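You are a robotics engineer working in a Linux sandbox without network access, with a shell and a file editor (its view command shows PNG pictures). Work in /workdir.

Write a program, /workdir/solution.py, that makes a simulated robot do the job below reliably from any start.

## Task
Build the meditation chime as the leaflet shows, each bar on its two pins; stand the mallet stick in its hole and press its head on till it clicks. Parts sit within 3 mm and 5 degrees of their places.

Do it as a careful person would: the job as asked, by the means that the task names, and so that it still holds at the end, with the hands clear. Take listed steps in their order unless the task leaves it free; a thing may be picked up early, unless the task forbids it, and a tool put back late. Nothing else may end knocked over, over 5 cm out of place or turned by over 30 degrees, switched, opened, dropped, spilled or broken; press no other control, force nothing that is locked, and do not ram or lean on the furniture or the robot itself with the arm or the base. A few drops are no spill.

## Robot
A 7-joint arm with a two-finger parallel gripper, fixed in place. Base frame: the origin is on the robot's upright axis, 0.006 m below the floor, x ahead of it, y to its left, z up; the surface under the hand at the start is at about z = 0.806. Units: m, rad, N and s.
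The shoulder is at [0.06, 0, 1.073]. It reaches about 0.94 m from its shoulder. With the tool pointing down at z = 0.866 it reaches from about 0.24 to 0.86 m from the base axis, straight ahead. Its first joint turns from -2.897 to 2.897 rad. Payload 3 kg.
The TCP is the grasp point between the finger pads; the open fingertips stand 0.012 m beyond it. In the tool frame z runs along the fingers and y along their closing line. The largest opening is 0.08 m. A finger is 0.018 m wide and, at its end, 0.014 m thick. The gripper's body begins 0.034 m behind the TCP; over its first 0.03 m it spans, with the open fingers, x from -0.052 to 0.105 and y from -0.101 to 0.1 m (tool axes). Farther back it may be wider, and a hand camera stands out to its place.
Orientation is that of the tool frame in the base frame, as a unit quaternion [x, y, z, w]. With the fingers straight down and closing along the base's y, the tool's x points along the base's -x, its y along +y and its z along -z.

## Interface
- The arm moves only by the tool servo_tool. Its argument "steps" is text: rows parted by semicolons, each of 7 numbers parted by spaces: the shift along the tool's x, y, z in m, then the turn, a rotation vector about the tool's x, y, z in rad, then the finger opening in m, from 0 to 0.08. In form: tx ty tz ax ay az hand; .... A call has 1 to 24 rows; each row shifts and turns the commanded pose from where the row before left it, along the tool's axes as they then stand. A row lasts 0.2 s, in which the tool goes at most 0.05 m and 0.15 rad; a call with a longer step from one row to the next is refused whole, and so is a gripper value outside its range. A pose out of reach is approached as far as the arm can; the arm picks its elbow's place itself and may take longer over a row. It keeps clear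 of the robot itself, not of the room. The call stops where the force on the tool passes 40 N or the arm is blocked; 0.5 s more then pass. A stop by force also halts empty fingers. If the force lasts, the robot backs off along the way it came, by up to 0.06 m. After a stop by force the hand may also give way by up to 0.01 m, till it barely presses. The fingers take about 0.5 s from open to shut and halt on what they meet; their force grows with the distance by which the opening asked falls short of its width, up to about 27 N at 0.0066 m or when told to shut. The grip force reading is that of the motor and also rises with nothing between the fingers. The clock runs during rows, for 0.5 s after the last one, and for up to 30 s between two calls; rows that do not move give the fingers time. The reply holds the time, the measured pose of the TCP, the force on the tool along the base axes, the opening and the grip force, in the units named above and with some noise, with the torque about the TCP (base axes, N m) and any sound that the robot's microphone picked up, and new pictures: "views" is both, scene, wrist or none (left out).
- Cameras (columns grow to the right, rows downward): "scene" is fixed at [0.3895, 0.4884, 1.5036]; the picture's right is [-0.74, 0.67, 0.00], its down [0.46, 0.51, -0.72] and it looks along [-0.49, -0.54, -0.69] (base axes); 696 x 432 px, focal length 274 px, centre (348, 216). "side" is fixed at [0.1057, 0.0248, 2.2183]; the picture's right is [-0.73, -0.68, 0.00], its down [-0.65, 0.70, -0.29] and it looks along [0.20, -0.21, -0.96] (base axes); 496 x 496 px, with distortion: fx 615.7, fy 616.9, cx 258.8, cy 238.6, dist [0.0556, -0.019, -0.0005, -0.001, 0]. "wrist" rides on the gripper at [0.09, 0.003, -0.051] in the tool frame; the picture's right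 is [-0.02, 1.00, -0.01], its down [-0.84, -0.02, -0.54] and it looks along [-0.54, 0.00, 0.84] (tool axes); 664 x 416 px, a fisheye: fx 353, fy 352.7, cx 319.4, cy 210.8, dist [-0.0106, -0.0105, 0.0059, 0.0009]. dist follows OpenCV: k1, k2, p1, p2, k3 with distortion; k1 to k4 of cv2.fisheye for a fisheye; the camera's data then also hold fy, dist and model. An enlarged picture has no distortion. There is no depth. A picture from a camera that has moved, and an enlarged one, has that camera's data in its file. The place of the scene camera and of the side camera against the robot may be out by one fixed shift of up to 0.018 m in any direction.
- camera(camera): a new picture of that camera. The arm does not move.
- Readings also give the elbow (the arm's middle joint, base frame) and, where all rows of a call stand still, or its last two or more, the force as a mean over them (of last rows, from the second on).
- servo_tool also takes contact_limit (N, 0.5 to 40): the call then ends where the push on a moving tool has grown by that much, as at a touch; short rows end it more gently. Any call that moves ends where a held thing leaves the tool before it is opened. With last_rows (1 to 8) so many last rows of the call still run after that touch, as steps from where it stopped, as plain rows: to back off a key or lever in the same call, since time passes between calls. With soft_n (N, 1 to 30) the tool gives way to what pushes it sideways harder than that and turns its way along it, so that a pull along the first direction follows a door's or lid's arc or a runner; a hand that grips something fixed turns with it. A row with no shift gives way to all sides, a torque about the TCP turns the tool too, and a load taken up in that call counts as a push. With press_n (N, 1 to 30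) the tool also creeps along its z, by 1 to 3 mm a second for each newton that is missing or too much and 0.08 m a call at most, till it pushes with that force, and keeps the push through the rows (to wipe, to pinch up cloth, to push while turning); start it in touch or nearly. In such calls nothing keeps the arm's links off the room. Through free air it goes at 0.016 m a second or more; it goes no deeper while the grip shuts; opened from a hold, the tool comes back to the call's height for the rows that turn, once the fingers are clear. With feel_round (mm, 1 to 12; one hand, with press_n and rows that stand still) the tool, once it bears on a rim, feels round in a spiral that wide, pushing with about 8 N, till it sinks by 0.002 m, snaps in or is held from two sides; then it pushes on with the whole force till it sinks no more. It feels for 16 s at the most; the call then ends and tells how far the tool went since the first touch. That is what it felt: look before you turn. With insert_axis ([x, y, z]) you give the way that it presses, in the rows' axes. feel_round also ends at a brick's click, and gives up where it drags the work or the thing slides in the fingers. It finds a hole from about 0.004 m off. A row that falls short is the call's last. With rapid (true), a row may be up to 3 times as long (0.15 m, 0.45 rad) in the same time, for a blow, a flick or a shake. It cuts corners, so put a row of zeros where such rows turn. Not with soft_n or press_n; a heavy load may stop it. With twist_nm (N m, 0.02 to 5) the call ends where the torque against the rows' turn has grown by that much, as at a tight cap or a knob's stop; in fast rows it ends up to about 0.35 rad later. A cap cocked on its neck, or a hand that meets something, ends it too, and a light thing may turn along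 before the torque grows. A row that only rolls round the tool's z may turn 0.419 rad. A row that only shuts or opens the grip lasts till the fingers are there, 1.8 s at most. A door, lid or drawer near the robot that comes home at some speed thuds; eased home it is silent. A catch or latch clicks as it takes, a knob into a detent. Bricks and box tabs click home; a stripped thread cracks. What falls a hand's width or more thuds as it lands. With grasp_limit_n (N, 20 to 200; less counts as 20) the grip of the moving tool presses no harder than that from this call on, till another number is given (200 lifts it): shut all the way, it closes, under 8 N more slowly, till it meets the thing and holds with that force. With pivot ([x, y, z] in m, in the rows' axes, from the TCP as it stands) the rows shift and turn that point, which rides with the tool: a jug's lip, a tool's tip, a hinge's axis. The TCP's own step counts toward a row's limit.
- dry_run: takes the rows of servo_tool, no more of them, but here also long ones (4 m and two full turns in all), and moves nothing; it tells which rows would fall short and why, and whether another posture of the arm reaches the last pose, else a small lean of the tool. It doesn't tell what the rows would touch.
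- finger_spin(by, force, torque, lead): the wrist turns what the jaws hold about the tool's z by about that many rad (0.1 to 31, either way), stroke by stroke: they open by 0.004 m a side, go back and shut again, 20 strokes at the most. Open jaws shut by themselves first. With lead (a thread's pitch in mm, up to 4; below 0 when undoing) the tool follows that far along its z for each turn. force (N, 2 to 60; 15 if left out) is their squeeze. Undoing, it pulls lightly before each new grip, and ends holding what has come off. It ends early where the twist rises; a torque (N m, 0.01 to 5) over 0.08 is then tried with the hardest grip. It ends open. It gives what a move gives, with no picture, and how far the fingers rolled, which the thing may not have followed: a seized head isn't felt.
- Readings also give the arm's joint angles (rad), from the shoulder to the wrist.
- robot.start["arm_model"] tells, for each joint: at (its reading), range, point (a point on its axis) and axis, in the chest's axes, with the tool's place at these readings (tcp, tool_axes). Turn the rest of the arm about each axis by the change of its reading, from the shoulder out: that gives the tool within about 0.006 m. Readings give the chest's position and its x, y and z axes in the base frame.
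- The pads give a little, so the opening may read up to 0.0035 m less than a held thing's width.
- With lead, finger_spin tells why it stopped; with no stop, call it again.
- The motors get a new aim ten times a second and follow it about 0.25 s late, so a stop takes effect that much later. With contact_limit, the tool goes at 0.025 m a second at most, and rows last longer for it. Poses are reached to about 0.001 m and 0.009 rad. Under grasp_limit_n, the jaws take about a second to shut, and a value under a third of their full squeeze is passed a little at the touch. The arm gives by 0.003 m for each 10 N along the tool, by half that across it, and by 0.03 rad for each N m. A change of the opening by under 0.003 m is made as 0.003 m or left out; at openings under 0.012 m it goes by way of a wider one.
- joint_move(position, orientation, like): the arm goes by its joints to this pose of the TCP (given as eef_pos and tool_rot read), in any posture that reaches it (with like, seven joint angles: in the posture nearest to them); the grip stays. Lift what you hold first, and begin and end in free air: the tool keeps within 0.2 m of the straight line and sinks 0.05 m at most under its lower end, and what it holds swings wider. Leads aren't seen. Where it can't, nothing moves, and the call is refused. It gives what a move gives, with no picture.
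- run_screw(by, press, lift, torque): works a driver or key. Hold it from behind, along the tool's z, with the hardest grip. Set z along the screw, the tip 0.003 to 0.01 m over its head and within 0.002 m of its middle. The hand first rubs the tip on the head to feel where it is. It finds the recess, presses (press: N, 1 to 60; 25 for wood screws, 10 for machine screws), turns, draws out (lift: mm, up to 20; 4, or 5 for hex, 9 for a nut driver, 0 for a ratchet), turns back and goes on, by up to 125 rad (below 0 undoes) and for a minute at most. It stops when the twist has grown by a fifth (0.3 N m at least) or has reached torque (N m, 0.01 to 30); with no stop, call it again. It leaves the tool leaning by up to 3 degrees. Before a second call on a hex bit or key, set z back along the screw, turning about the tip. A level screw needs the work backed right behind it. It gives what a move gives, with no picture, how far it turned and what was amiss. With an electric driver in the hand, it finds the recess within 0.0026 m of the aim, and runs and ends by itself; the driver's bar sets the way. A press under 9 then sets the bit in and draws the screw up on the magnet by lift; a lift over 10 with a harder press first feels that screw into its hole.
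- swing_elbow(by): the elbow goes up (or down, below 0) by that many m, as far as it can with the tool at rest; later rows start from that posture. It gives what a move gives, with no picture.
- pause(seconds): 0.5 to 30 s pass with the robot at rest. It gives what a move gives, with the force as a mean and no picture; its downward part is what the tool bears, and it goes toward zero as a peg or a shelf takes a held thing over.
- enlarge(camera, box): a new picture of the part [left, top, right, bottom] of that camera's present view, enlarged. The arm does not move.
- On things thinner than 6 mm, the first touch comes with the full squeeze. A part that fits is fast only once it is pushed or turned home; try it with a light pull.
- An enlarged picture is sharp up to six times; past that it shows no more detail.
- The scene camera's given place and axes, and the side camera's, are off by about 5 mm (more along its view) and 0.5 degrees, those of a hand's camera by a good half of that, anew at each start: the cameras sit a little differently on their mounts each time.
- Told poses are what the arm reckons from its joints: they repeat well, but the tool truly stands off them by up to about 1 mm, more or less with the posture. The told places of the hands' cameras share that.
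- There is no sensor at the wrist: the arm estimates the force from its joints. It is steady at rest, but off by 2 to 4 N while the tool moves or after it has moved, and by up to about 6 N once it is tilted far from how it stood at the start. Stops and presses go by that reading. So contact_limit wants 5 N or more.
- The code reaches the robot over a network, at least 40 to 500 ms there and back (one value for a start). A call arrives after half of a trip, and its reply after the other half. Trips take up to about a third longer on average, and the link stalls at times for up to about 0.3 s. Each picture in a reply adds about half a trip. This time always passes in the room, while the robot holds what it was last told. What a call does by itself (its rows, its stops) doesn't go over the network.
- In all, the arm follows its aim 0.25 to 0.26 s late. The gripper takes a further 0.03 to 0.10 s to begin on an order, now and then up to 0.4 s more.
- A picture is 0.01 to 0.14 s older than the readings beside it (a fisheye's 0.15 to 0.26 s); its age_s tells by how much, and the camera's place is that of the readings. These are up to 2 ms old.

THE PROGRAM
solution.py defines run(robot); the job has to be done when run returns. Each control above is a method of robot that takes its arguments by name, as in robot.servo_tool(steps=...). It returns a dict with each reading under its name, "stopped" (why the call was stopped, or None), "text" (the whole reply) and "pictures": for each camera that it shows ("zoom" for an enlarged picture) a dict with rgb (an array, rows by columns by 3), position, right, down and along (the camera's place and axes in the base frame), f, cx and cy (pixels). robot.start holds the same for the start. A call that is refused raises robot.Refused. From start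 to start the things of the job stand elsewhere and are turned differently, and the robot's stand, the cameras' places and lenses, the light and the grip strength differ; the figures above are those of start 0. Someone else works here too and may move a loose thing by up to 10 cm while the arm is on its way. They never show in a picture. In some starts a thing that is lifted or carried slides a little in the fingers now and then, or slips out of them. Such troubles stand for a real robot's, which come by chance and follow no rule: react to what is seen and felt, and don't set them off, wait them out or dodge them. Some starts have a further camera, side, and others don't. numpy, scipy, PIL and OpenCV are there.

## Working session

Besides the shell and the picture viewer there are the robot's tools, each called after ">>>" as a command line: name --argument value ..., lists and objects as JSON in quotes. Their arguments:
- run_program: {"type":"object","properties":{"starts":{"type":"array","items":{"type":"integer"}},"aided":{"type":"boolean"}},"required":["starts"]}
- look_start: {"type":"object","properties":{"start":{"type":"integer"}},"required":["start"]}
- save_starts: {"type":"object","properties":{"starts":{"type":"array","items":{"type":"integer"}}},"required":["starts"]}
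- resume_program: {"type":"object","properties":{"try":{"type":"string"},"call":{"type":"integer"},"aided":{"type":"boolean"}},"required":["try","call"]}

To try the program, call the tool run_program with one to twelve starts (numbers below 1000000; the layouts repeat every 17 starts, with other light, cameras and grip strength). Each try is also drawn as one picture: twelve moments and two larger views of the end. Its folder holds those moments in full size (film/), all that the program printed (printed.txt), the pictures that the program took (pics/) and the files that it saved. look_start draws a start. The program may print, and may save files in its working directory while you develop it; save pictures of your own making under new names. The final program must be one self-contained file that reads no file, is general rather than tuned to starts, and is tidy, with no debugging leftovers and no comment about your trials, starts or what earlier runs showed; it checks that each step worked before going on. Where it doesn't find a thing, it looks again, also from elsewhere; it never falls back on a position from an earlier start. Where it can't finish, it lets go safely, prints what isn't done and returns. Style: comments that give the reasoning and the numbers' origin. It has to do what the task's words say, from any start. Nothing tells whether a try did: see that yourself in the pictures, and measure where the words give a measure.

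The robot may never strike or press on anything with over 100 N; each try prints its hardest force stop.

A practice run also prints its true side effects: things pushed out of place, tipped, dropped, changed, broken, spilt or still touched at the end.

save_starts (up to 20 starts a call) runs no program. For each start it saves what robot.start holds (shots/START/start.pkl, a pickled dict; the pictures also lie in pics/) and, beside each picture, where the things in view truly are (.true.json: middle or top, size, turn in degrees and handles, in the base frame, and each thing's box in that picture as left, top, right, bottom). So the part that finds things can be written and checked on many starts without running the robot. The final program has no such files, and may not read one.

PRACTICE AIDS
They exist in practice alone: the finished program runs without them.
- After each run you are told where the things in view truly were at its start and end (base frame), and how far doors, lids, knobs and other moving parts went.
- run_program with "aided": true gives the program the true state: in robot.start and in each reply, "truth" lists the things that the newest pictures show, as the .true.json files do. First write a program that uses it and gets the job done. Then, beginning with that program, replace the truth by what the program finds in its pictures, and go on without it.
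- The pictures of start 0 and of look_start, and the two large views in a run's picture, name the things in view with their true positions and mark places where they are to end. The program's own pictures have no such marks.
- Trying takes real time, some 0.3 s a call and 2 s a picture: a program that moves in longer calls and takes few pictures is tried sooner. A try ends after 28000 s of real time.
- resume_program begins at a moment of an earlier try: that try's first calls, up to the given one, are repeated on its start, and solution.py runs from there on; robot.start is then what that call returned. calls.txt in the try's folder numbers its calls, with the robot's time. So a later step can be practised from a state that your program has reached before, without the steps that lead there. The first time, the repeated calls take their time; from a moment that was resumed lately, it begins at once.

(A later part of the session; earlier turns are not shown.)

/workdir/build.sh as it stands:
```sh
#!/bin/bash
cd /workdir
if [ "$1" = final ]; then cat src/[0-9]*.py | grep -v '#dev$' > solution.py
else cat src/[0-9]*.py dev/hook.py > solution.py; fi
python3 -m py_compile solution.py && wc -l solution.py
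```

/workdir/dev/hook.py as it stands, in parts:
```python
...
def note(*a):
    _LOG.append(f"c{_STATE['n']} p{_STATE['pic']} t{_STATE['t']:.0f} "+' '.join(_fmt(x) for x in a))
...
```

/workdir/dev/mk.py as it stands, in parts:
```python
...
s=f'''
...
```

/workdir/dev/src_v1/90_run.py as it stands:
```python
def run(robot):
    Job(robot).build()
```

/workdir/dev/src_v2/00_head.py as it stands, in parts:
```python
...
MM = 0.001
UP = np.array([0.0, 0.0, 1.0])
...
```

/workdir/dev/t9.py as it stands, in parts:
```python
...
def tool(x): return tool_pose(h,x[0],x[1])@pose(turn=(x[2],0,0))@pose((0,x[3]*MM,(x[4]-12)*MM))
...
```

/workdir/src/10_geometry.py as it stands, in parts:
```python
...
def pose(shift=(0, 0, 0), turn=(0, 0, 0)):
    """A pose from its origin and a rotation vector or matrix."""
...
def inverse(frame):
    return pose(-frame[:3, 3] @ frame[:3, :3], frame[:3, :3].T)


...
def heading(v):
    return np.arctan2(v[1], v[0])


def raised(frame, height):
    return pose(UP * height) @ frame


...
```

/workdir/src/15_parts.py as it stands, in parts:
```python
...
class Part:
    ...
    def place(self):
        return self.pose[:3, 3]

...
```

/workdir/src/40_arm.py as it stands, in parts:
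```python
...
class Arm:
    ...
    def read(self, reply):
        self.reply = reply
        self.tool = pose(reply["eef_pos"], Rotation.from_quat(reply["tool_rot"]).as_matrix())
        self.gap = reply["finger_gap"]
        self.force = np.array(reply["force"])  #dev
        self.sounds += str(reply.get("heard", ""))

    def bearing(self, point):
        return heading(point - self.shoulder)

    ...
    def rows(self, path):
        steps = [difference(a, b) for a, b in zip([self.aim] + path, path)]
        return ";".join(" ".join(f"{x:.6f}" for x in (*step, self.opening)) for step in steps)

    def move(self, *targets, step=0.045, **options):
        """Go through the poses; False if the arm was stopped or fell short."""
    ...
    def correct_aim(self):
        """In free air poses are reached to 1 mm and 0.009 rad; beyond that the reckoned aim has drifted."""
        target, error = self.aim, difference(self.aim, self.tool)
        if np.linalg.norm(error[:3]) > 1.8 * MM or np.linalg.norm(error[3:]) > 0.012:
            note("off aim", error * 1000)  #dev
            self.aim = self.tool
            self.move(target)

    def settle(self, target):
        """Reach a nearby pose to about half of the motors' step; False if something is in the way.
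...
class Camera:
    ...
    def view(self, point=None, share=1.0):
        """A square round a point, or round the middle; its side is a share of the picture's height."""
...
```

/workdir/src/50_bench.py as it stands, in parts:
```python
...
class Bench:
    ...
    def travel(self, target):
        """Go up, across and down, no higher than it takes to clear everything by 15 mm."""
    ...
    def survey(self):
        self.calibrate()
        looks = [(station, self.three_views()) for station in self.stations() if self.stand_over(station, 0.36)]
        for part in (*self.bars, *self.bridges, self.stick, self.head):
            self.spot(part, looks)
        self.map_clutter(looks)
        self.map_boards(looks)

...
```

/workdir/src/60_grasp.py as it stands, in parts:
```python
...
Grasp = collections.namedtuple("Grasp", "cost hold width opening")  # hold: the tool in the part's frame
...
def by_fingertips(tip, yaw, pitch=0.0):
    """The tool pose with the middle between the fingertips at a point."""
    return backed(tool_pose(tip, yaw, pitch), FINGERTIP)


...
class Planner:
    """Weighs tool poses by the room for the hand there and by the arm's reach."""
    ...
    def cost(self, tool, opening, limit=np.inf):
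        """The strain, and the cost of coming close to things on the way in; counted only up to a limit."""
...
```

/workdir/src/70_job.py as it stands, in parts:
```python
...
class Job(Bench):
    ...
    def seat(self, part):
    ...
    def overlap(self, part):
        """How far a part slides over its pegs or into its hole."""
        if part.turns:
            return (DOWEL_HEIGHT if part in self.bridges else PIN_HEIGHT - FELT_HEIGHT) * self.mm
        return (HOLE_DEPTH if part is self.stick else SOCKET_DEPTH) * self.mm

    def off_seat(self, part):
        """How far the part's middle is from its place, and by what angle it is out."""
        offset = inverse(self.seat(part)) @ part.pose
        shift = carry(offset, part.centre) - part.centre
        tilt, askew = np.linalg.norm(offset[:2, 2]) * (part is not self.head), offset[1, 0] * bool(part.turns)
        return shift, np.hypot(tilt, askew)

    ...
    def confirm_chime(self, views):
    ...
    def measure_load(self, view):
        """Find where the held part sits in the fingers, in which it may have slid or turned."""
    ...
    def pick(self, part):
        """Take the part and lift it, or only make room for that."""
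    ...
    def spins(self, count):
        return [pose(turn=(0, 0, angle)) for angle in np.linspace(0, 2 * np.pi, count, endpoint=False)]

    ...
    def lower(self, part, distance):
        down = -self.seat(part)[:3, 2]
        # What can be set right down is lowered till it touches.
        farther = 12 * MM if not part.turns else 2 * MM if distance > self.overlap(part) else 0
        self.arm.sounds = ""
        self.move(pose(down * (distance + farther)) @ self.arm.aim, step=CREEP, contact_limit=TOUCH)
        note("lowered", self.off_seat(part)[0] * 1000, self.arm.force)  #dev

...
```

View /workdir/v/a.png

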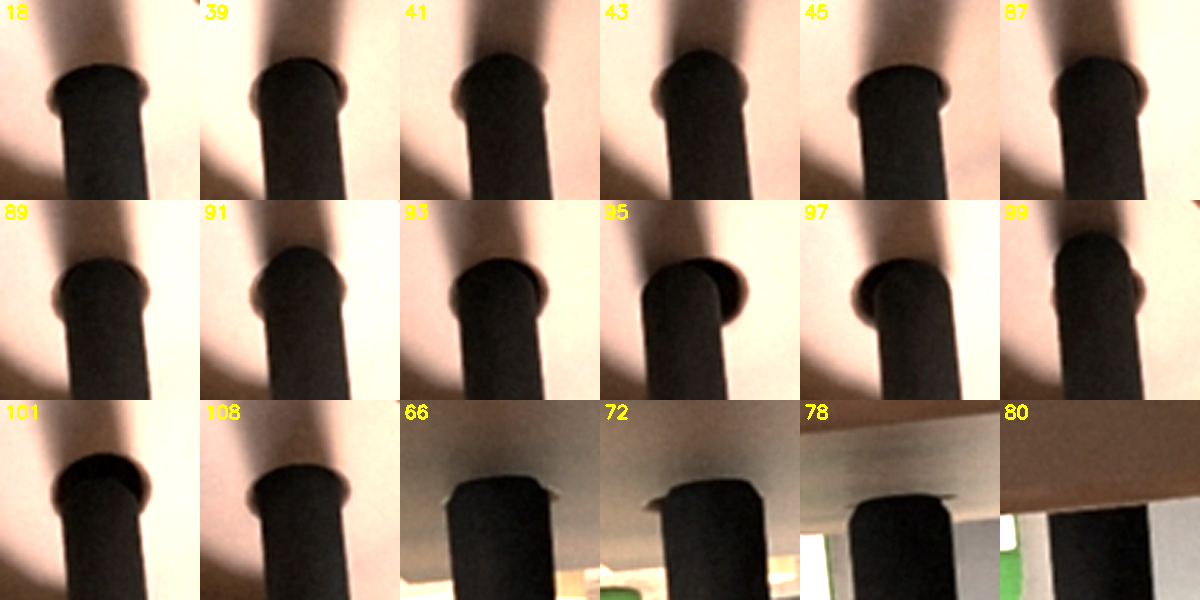

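```bash
cd /workdir && cat > dev/x_feel.py <<'E'

def _build(self):
    self.survey(); s=self.stick; a=self.arm
    for pitch in (0.7,0):
        for sg in (1,-1):
            hold=by_fingertips((0,0,-.018),a.bearing(s.place)+PSI-heading(s.pose[:3,0]),sg*pitch)@pose((0,0,.008))
            if inverse(hold)[0,2]<=1e-6: break
        self.grasps=lambda part:[Grasp(0,hold,.0078,.036)]
        self.pick(s)
        tf=lambda h,spin:self.seat(s)@pose(UP*h)@spin@inverse(self.in_hand)
        pl=Planner(self,s); spin=min(self.spins(12),key=lambda q:pl.cost(tf(0,q),.02)); ov=self.overlap(s)
        self.travel(tf(ov+.03,spin)); self.confirm_chime([self.camera.view()])
        for name,opt in (('press',dict()),('soft',dict(soft_n=2)),('feel',dict(feel_round=4))):
            o=f'{pitch} {name}:'
            for off in ((0,0),(1.5,0),(-1.5,0),(3,0),(-3,0),(0,1.5),(0,-1.5),(0,3)):
                self.move(tf(ov+.008,spin),step=.02); self.measure_load(self.camera.view()); a.correct_aim()
                n=pose(turn=(0,0,heading(a.tool[:3,1])+np.pi/2))[:3,:2]@off*MM
                a.settle(pose(n)@tf(ov+.004,spin)); self.lower(s,.004+.003); z0=self.off_seat(s)[0][2]; t0=a.reply['time']
                if z0>ov-.006:
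                    a.read(a.robot.servo_tool(steps=a.rows([a.aim]*10),press_n=12,insert_axis=(-a.tool[2,:3]).tolist(),**opt)); note('TXT',name,off,a.reply['stopped'],{k:v for k,v in a.reply.items() if 'feel' in k or 'felt' in k},'measured one' in a.reply['text']); a.aim=a.tool
                o+=f' {off}:{z0*1e3:.0f}>{self.off_seat(s)[0][2]*1e3:.0f}/{a.reply["time"]-t0:.0f}s'.replace(', ',',')
                self.move(raised(a.aim,ov+.008-self.off_seat(s)[0][2]),step=.01)
            print(o)
        self.place(s)
Job.build=_build; PSI=1.2
E
python3 dev/mk.py 017_start14 stick x_feel.py
```

```text
call 301
```

>>> resume_program --try "017_start14" --call 301 --aided true

```text
start 14: the program ran to its end; ended at 934 s after 279 calls; force stops 0; side effects: none; picture: runs/021_start14/film.png
truly, at the start (base frame, m): chime base middle [0.511, 0.171, 0.815], turned -96.0 degrees; pin bridge middle [0.62, 0.143, 0.815], turned 95.0 degrees; pin bridge middle [0.666, 0.189, 0.815], turned 95.0 degrees; chime bar middle [0.422, 0.471, 0.811], turned 88.0 degrees; chime bar middle [0.518, -0.146, 0.811], turned -79.0 degrees; chime bar middle [0.484, -0.242, 0.811], turned 82.0 degrees; chime bar middle [0.405, 0.392, 0.811], turned -86.0 degrees; chime bar middle [0.433, 0.601, 0.811], turned -96.0 degrees; chime bar middle [0.519, -0.084, 0.811], turned 87.0 degrees; chime bar middle [0.438, 0.527, 0.811], turned -117.0 degrees; chime bar middle [0.519, -0.201, 0.811], turned 95.0 degrees; mallet stick middle [0.658, 0.005, 0.871], turned 8.0 degrees; mallet head middle [0.672, 0.487, 0.803], turned -44.0 degrees; bar board middle [0.423, 0.5, 0.799], turned -92.0 degrees
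truly, at the end (base frame, m): chime base middle [0.511, 0.171, 0.815], turned -96.0 degrees; pin bridge middle [0.479, 0.186, 0.843], turned 88.0 degrees; pin bridge middle [0.547, 0.18, 0.843], turned 81.0 degrees; chime bar middle [0.524, 0.296, 0.85], turned 85.0 degrees; chime bar middle [0.521, 0.265, 0.85], turned -95.0 degrees; chime bar middle [0.517, 0.232, 0.85], turned 85.0 degrees; chime bar middle [0.515, 0.199, 0.85], turned -96.0 degrees; chime bar middle [0.512, 0.167, 0.85], turned -96.0 degrees; chime bar middle [0.509, 0.134, 0.85], turned 84.0 degrees; chime bar middle [0.505, 0.102, 0.85], turned -95.0 degrees; chime bar middle [0.501, 0.069, 0.85], turned 84.0 degrees; mallet stick middle [0.522, 0.087, 0.858], turned -7.0 degrees; mallet head middle [0.672, 0.487, 0.803], turned -44.0 degrees
truly, parts that move: add key slides from 0 (shut) to 2 (open) mm: -0 at the start, -0 to -0 on the way, -0 at the end; start key slides from 0 (shut) to 2 (open) mm: -0 at the start, -0 to -0 on the way, -0 at the end; mat spray trigger turns from 0 (shut) to 20 (open) degrees: -0 at the start, -0 to -0 on the way, -0 at the end
0.7 press: (0,0):9>9/0s (1.5,0):23>23/3s (-1.5,0):9>9/0s (3,0):23>23/3s (-3,0):23>23/3s (0,1.5):23>23/3s (0,-1.5):23>23/3s (0,3):23>23/2s
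0.7 soft: (0,0):8>8/0s (1.5,0):23>23/3s (-1.5,0):9>9/0s (3,0):23>23/3s (-3,0):10>10/0s (0,1.5):23>23/3s (0,-1.5):23>23/3s (0,3):23>23/2s
0.7 feel: (0,0):23>23/17s (1.5,0):22>22/17s (-1.5,0):22>22/17s (3,0):22>22/17s (-3,0):22>22/17s (0,1.5):22>22/17s (0,-1.5):23>23/17s (0,3):22>22/17s
Stopped: the stick isn't where it was. Not in place: stick, head.
3, 3] @ frame[:3, :3], frame[:3, :3].T)
                 ~~~~~^^^^^^^
TypeError: 'NoneType' object is not subscriptable
```

```bash
cd /workdir && ls && wc -l src/*
```

```text
L
P
S
__pycache__
all.txt
build.sh
dev
explib.py
geo_fit.py
geo_lib.py
p.py
pics
runs
shots
solution.py
src
start0
tile.py
v
    33 src/00_head.py
    57 src/10_geometry.py
   225 src/15_parts.py
   388 src/20_view.py
   221 src/40_arm.py
   366 src/50_bench.py
   184 src/60_grasp.py
   425 src/70_job.py
    10 src/90_run.py
  1909 total
```

```bash
cd /workdir && cat src/70_job.py src/90_run.py
```

```text
# ---------------------------------------------------------------------------
# The job
# ---------------------------------------------------------------------------

# Where to aim, in mm along the tool's x and y, at each try to seat a part. The second try
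# only measures anew. Pegs and holes catch from 1.5 mm off, and the camera knows x least.
NUDGES = ((0, 0), (0, 0), (1.8, 0), (-1.8, 0), (0, 1.5), (0, -1.5), (3.6, 0), (-3.6, 0))
MOST_STEPS = 24     # looks, picks and placings for one part, before it is given up


class Job(Bench):
    def __init__(self, robot):
        super().__init__(robot)
        self.goal = self.arm.tool   # the tool pose that the present step is after
        self.base_moved = False
        self.homes = {}             # where the parts lay at first
        self.stick_views = []

    # -- where things belong --

    def seat(self, part):
        if part in self.bridges:
            first, last = np.array(DOWELS) * (1, 2 * self.bridges.index(part) - 1)
            place, yaw = (*(first + last) / 2, BRIDGE_HEIGHT), heading(last - first)
        elif part in self.bars:
            along = FIRST_PIN + PITCH * self.bars.index(part)
            place, yaw = (along, 0, BRIDGE_HEIGHT + FELT_HEIGHT + BAR_THICKNESS), np.pi / 2
        elif part is self.stick:
            place, yaw = (STICK_HOLE, 0, STICK_LENGTH - HOLE_DEPTH), 0
        else:
            # The stick can lean by 2 degrees in its hole. The head meets it where it is, but should end upright.
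            stick = self.stick.pose if self.held else self.seat(self.stick)
            return stick @ pose(UP * (HEAD_FLAT - SOCKET_DEPTH) * self.mm)
        return self.base.pose @ pose(np.array(place) * self.mm, (0, 0, yaw))

    def overlap(self, part):
        """How far a part slides over its pegs or into its hole."""
        if part.turns:
            return (DOWEL_HEIGHT if part in self.bridges else PIN_HEIGHT - FELT_HEIGHT) * self.mm
        return (HOLE_DEPTH if part is self.stick else SOCKET_DEPTH) * self.mm

    def off_seat(self, part):
        """How far the part's middle is from its place, and by what angle it is out."""
        offset = inverse(self.seat(part)) @ part.pose
        shift = carry(offset, part.centre) - part.centre
        tilt, askew = np.linalg.norm(offset[:2, 2]) * (part is not self.head), offset[1, 0] * bool(part.turns)
        return shift, np.hypot(tilt, askew)

    def on_seat(self, part, mm=3, degrees=5):
        """By default, within what the task allows."""
        shift, angle = self.off_seat(part)
        mm == 3 and note("on seat?", part.name, shift * 1000, angle * 57.3)  #dev
        return np.linalg.norm(shift) < mm * MM and angle < np.radians(degrees)

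    # -- measuring --

    def refit(self, part, views, slack=AS_IT_LAY, **options):
        before = part.pose  #dev
        seen = fit([part], views, self.allowed(part, slack), self.others(part), **options)
        note("refit", part.name, seen, difference(before, part.pose) * 1000, truth_error(part))  #dev
        return seen

    def confirm(self, part, views, **options):
        """Refine a loose part's pose; the newest view mustn't show that it is gone."""
        seen = self.refit(part, views, **options)
        if min(seen, support([part], views[-1:], self.others(part), if_hidden=1.0)) < SEEN:
            self.lose(part)
            raise Setback(f"the {part.name} isn't where it was")

    def confirm_chime(self, views):
        before = self.base.pose
        self.fit_chime(views)
        # Close over the base, the load hides and shades much of it.
        seen = support(self.built, views[-1:], self.others(*self.built), if_hidden=1.0)
        note("chime", seen, difference(before, self.base.pose) * 1000, truth_error(self.base))  #dev
        if seen < 0.45:
            place_parts(self.built, before)
            self.base_moved = True
            raise Setback("the base isn't where it was")

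    def measure_load(self, view):
        """Find where the held part sits in the fingers, in which it may have slid or turned."""
        part, tool = self.held, self.arm.tool
        # The pads' groove centres the stick, which the camera sees too nearly end-on to tell.
        slack = (3, 1, 2, 20, 50, 10) if part.turns else (0.3, 0.3, 3, 30, 30, 1)
        slides = itertools.product(both_ways(0.1, 0.25), (0, 5 * MM), both_ways(*[5 * MM] * bool(part.turns)))
        starts = [tool @ pose((x, 0, z), (0, turn, 0)) @ self.in_hand for turn, z, x in slides][1:]
        starts += [part.turned((roll, 0, 0)) for roll in (0.4, -0.4, np.pi / 2) if part in self.bars]
        seen = self.refit(part, [view], slack)
        if seen < 0.8:
            part.pose = tool @ self.in_hand
            seen = self.refit(part, [view], slack, reach=5, starts=starts)
        if seen > SEEN:
            self.in_hand = inverse(tool) @ part.pose
        part.pose = tool @ self.in_hand
        note("in hand", self.in_hand[:3, 3] * 1000, self.in_hand[:3, 2] * 1000)  #dev
        return seen > SEEN

    # -- picking up --

    def grasps(self, part):
        round_about = heading(part.pose[2, :2]) + np.arange(48) * np.pi / 24
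        if part is self.stick:
            return stick_grasps(part, round_about[::4], self.mm)
        if part is self.head:
            # In a tight corner the hand may stand off centre; the nearer finger then slides the head over.
            plays = [(16, 0)] + [(8 + 2 * abs(aside), aside) for aside in both_ways(3, 6, 12, 18)]
            return point_grasps(part, (0, 0, 0), 2 * HEAD_RADIUS * self.mm, round_about, plays)
        if part in self.bars:
            # Held deeper, a bar would be off its pins when the fingers stop over its neighbour.
            return beam_grasps(part, 7.3 * self.mm)
        if part.pose[2, 2] > 0.7:
            return beam_grasps(part, 15 * self.mm)
        # On its side, a bridge is taken by its two middle pins: the hand can lean far only about that line.
        return point_grasps(part, UP * 15 * self.mm, (PITCH + 3.8) * self.mm, (np.pi / 2, -np.pi / 2), [(10, 0)])

    def pick(self, part):
        """Take the part and lift it, or only make room for that."""
        self.arm.opening = WIDE
        views = []
        if not part.turns or self.lost_at[part]:
            views = self.views_round(part)
            self.confirm(part, views, slack=ANYHOW if self.lost_at[part] else AS_IT_LAY, reach=5, starts=self.leanings(part))
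        grasp, _ = Planner(self, part).plan(self.grasps(part))
        self.goal = part.pose @ grasp.hold
        self.travel(self.arm.drawn_in(withdrawn(self.goal, 0.1)))
        views.append(self.camera.view())
        self.confirm(part, views, reach=5)
        if part is self.head:
            part.pose = pointing(part.place, -socket_way(part, views, self.others(part), self.mm))

        grasp, slide = Planner(self, part).plan(self.grasps(part))
        if slide:
            self.slide(*slide)
            part.pose = pose(slide.way) @ part.pose
            return
        self.goal, self.arm.opening = part.pose @ grasp.hold, grasp.opening
        skin = part.skin()
        top = skin[np.linalg.norm(skin[:, :2] - self.goal[:2, 3], axis=1) < 0.03, 2].max()
        depth = top - carry(self.goal, fingertips(grasp.opening))[:, 2].min()
        self.travel(self.arm.drawn_in(withdrawn(self.goal, 0.08)))
        if not self.move(withdrawn(self.goal, depth + 10 * MM), step=0.005, contact_limit=TOUCH):
            raise Blocked("something is in the hand's way")
        views.append(self.camera.view())
        self.confirm(part, views)
        self.goal = part.pose @ grasp.hold
        self.feel_down(withdrawn(self.goal, depth + 5 * MM))
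        # Only resting on its flat is the head known to be square enough for the stick.
        tipped = part is self.head and part.pose[2, 2] < 0.99
        self.take(part, grasp)
        if tipped:
            self.lay_down()

    def feel_down(self, hover):
        """Go from the hover to the goal; the tips may meet what the part lies on a little early."""
        if self.arm.settle(hover):
            self.arm.shift((self.goal - hover)[:3, 3], step=CREEP, contact_limit=TOUCH)
        note("at grasp", difference(self.goal, self.arm.tool) * 1000, self.arm.force, self.arm.gap * 1000)  #dev
        if np.linalg.norm((self.goal - self.arm.tool)[:3, 3]) > 4 * MM:
            raise Blocked("something is in the hand's way")

    def take(self, part, grasp):
        self.arm.grip(0)
        note("gripped", self.arm.gap * 1000, grasp.width * 1000, self.arm.reply["finger_force"], self.arm.force)  #dev
        if not -4 * MM < self.arm.gap - grasp.width < 3 * MM:
            self.arm.grip(grasp.opening)
            raise Blocked(f"the fingers missed the {part.name}")
        self.homes.setdefault(part, levelled(part.pose, part.bottom))
        self.held, self.in_hand = part, self.squared_up(part)
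        # The head may lie close under the end of a bar; the stick has to leave its holder straight.
        way_out = [withdrawn(self.arm.aim, up) if part is self.head else raised(self.arm.aim, up) for up in (0.02, 0.035)]
        self.move(*map(self.arm.drawn_in, way_out), step=0.01)

    def squared_up(self, part):
        """Its pose in the fingers: the closing pads centre a part and turn it parallel to themselves."""
        in_hand = inverse(self.arm.tool) @ part.pose
        axes, closing, grooves = in_hand[:3, :3], np.array([0, 1, 0]), UP * 4 * MM
        if part.turns:
            side = axes[:, abs(axes[1]).argmax()]
            turn = np.cross(side * np.sign(side[1]), closing)
        else:
            turn = np.cross(closing, axes[:, 2]) * axes[1, 2] * (part is self.stick)
        in_hand = pose(grooves, turn) @ pose(-grooves) @ in_hand
        return pose(-carry(in_hand, part.centre) * closing) @ in_hand

    def slide(self, touch, way, force=6):
        """Set the shut fingertips on a part and draw it along under them."""
        self.goal, self.arm.opening = touch, 0
        self.travel(raised(touch, 0.03))
        touched = not self.move(raised(touch, -8 * MM), step=CREEP, contact_limit=TOUCH)
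        note("touch", touched, (self.arm.tool - touch)[:3, 3] * 1000, way * 1000)  #dev
        if self.arm.tool[2, 3] > touch[2, 3] + 7 * MM:
            raise Blocked("something is in the hand's way")
        if not touched or force > TOUCH:
            self.arm.press(force)
        self.arm.shift(way, step=0.002, press_n=min(force, TOUCH))
        self.arm.shift(UP * 0.03)
        self.arm.opening = WIDE
        self.move(self.arm.drawn_in(raised(self.arm.aim, 0.07)))

    # -- putting down --

    def spins(self, count):
        return [pose(turn=(0, 0, angle)) for angle in np.linspace(0, 2 * np.pi, count, endpoint=False)]

    def release_height(self, part, opening):
        """A finger doesn't fit between two seated bars, so a bar slides down its pins from there."""
        if part not in self.bars or not set(self.built) & set(self.bars):
            return 0.0
        return 2 * MM - carry(inverse(self.in_hand), fingertips(opening))[:, 2].min()

    def place(self, part):
        """Lower the held part onto its seat and let go; False if it won't go on as it is held."""
        planner, overlap, views = Planner(self, part), self.overlap(part), []
        opening = self.arm.gap + (5 if part.turns else 16) * MM

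        def tool_for(height, spin):
            return self.seat(part) @ pose(UP * height) @ spin @ inverse(self.in_hand)

        def cost(spin):
            # A bar has to be on its pins, past their points, before the fingers open.
            above = self.release_height(part, opening)
            askew = -self.in_hand[2, 2] < np.cos(MOST_LEAN) or part.turns and abs(self.in_hand[1, 1]) < np.cos(0.25)
            return np.inf if askew or above > overlap - 2 * MM else planner.cost(tool_for(above + MM, spin), opening)

        def look():
            views[1:] = [self.camera.view()]
            measured = self.measure_load(views[-1])
            self.confirm_chime(views)
            if part is self.head:
                self.refit(self.stick, self.stick_views + views)
            return measured

        spin = min(self.spins(part.turns or 12), key=cost)
        note("place cost", cost(spin))  #dev
        if cost(spin) > HOPELESS:
            return False
        self.goal = tool_for(0, spin)
        self.travel(self.arm.drawn_in(pose(self.first_look(part)) @ tool_for(overlap, spin)))
        if not look():
            return False
        for nudge in NUDGES:
            self.move(tool_for(overlap + 0.025, spin), tool_for(overlap + 0.008, spin), step=0.02)
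            self.arm.correct_aim()
            if not look() or cost(spin) > HOPELESS:
                return False
            nudge = pose(turn=(0, 0, heading(self.arm.tool[:3, 1]) + np.pi / 2))[:3, :2] @ nudge * MM
            if self.arm.settle(pose(nudge) @ tool_for(overlap + 0.004, spin)):
                above = self.release_height(part, opening)
                self.lower(part, overlap + 0.004 - above)
                if part is self.head and self.press_on(part) or look() and self.is_on(part, above):
                    self.let_go(opening)
                    part.pose = self.seat(part)
                    return True
            self.move(raised(self.arm.aim, overlap), step=0.01)
        return False

    def first_look(self, part):
        """Where the load waits, from over its seat, so that it doesn't hide the pegs."""
        if part in self.bridges:
            return (self.base.place - self.seat(part)[:3, 3]) * (1, 1, 0) + UP * 0.07
        if part in self.bars:
            return UP * 0.035 - 0.025 * self.base.pose[:3, 0]
        return UP * 0.05

    def lower(self, part, distance):
        down = -self.seat(part)[:3, 2]
        # What can be set right down is lowered till it touches.
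        farther = 12 * MM if not part.turns else 2 * MM if distance > self.overlap(part) else 0
        self.arm.sounds = ""
        self.move(pose(down * (distance + farther)) @ self.arm.aim, step=CREEP, contact_limit=TOUCH)
        note("lowered", self.off_seat(part)[0] * 1000, self.arm.force)  #dev

    def press_on(self, head):
        """Press the head on till it clicks, and stand the mallet upright; False if there is no click."""
        down = -self.stick.pose[:3, 2] @ self.arm.tool[:3, :3]
        # A push fit takes 5 to 25 N. The first, light push only lets the stick's end find the socket.
        for force in (12, 20, 30, 30):
            self.arm.press(force, insert_axis=down.tolist())
            self.track_load()
            note("head press", force, self.off_seat(head)[0] * 1000, self.arm.force, self.arm.sounds)  #dev
            if "snap" in self.arm.sounds or "click" in self.arm.sounds:
                self.move(pose((self.seat(self.stick)[:3, 3] - head.place) * (1, 1, 0)) @ self.arm.aim, step=0.002)
                return True
            if not self.is_on(head):
                break
        return False

    def is_on(self, part, above=0.0):
        """Whether the held part has gone over its pegs or into its hole, rather than onto their ends or rim."""
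        shift, angle = self.off_seat(part)
        note("is on?", shift * 1000, above * 1000, angle * 57.3)  #dev
        if part.turns:
            # Caught on the point of one pin, a bar is at least 3 degrees out.
            return np.linalg.norm(shift - UP * above) < 2.5 * MM and abs(part.pose[2, 0]) < np.radians(2)
        return shift[2] < 9.5 * MM and np.linalg.norm(shift[:2]) < 6 * MM and angle < np.radians(8)

    def let_go(self, opening):
        self.held = None
        self.arm.grip(opening)
        at = self.arm.aim
        self.move(withdrawn(at, 0.02), withdrawn(at, 0.035), step=0.015)
        self.arm.opening = WIDE
        self.move(self.arm.drawn_in(withdrawn(at, 0.1)))

    def settings(self, part):
        """Ways to set the load on the felt where the bridges lay; the more upright, the cheaper."""
        homes = [self.homes[bridge] for bridge in self.bridges if bridge in self.homes]
        homes.insert(0, pose(np.mean(homes, axis=0)[:3, 3], homes[0][:3, :3]))
        for home, spin in itertools.product(homes, self.spins(2 if part in self.bridges else 8)):
            polar = self.arm.to_polar(home @ spin @ inverse(self.in_hand))
            for lean in np.unique(np.minimum(np.linalg.norm(polar[4:]), (0, 0.2, 0.3, 0.4, 0.5, 0.6, 0.8))):
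                part.pose = self.arm.from_polar(np.r_[polar[:4], unit(polar[4:]) * lean]) @ self.in_hand
                at = pose(home[:3, 3] - (*part.middle[:2], part.bottom)) @ part.pose
                yield 50 * np.linalg.norm((home - homes[0])[:3, 3]) - 100 * lean, at

    def layings(self, stick, planner):
        """Ways to lay the stick across the rails as a bar lay; the easier it is taken again, the cheaper."""
        for bar, spin in itertools.product(self.bars, self.spins(2)):
            level = pose(UP * SHAFT_RADIUS * self.mm, (0, np.pi / 2, 0))
            rolled = pose(-stick.centre, (0, 0, -heading(self.in_hand[2])))
            stick.pose = self.homes[bar] @ spin @ level @ rolled
            yield planner.best_grasp(stick.pose, self.grasps(stick), HOPELESS)[0], stick.pose

    def lay_down(self):
        part, opening = self.held, self.arm.gap + 16 * MM
        planner, hold = Planner(self, part), inverse(self.in_hand)
        options = [(cost + planner.cost(at @ hold, opening) + 3 * planner.rubbing(at), at @ hold)
                   for cost, at in (self.layings(part, planner) if part is self.stick else self.settings(part))]
        self.goal = min(options, key=lambda option: option[0])[1]
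        note("lay down", min(o[0] for o in options), (self.goal @ self.in_hand)[2, :3] * 10)  #dev
        self.travel(raised(self.goal, 0.025))
        self.move(raised(self.goal, -MM), step=CREEP, contact_limit=TOUCH)
        self.let_go(opening)

    # -- checking --

    def is_seated(self, part, views):
        """Judge by these views or, if they leave doubt, by closer ones from two sides."""
        expected = part.pose
        if part.turns and self.refit(part, views) > 0.85 and self.on_seat(part):
            return True
        part.pose = expected
        views = self.views_round(part)
        if part is self.stick:
            self.stick_views = views
        hung_up = [raised(at, self.overlap(part) / 2) for at in self.leanings(part)[:8]]
        self.confirm(part, views, slack=(5, 5, 8, 50, 50, 50), reach=5,
                     starts=[raised(expected, self.overlap(part)), *hung_up])
        return self.on_seat(part)

    def push_home(self, part):
        """Ease a part down and over to its place with the shut fingertips; a loose head wants a firm push."""
        planner = Planner(self, part)
        yaws = heading(part.pose[:3, 0]) + np.arange(0, 6, np.pi if part.turns else np.pi / 4)
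        touch = min((by_fingertips(part.top, yaw) for yaw in yaws), key=lambda tool: planner.cost(tool, 0))
        way = self.seat(part)[:3, 3] - part.place
        self.slide(touch, way * (1, 1, 0), 30 if part is self.head and way[2] < -2 * MM else 10)
        part.pose = self.seat(part)

    # -- the whole --

    def add_to_chime(self, part):
        """The dowels place a bridge, and the felts level a bar, more exactly than the camera measures."""
        if part in self.bridges:
            part.pose = self.seat(part)
        elif part in self.bars:
            part.pose = self.seat(part) @ levelled(inverse(self.seat(part)) @ part.pose, 0)
        self.built.append(part)

    def install(self, part):
        """Work on one part, whatever happens to it on the way, till it is seen on its seat."""
        note("=====", part.name)  #dev
        remedies = itertools.cycle([self.push_home] * (part is not self.stick) + [self.pick] * (part is not self.head))
        for _ in range(MOST_STEPS):
            try:
                if self.base_moved:
                    self.seek_base()
                    self.base_moved, self.stick_views = False, []
                if part.pose is None:
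                    self.seek(part)
                if self.held and not self.place(part):
                    self.lay_down()
                if not self.on_seat(part, mm=20, degrees=15):
                    self.pick(part)
                elif self.is_seated(part, [self.camera.view()]):
                    return self.add_to_chime(part)
                else:
                    next(remedies)(part)
            except (Setback, self.arm.robot.Refused) as setback:
                note("SETBACK", setback)  #dev
                if isinstance(setback, (Blocked, self.arm.robot.Refused)):
                    self.snags.append(self.goal)
                self.arm.move(self.arm.drawn_in(raised(self.arm.aim, 0.04)), step=0.015)
        raise Setback(f"the {part.name} couldn't be fitted")

    def review(self, parts):
        """Look the chime over from two sides, and see again to any of these parts that doesn't sit right."""
        note("===== review")  #dev
        views = [self.camera.view() for turn in (-1.2, 1.2) if self.stand_over(self.base.place, 0.28, turn, 0)]
        self.fit_chime(views)
        doubtful = [part for part in parts if self.refit(part, views) < SEEN or not self.on_seat(part)]
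        self.base_moved = len(doubtful) > len(parts) / 2
        for part in doubtful:
            self.built.remove(part)
            self.install(part)

    def build(self):
        self.survey()
        self.bridges.sort(key=lambda bridge: np.inf if bridge.pose is None else np.linalg.norm(bridge.place - self.base.place))
        for part in (*self.bridges, *self.bars, self.stick, self.head):
            self.install(part)
        self.review([*self.bars, self.head])

    def withdraw(self):
        """Set down whatever is still held, and take the open hand well clear."""
        with contextlib.suppress(Setback, self.arm.robot.Refused):
            if self.held:
                self.lay_down()
        with contextlib.suppress(Setback, self.arm.robot.Refused):
            self.arm.opening = 0 if self.held else WIDE
            height = max(0, self.level + 0.33 - self.arm.aim[2, 3])
            self.move(self.arm.drawn_in(raised(self.arm.aim, height)))


def run(robot):
    job = Job(robot)
    try:
        job.build()
        print("The chime is built, and the mallet stands in its hole with its head on.")
    except (Setback, robot.Refused) as setback:
        missing = [part.name for part in job.parts if part not in job.built]
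        print(f"Stopped: {setback}. Not in place: {', '.join(missing) or 'nothing, but the last check is missing'}.")
    finally:
        job.withdraw()
```

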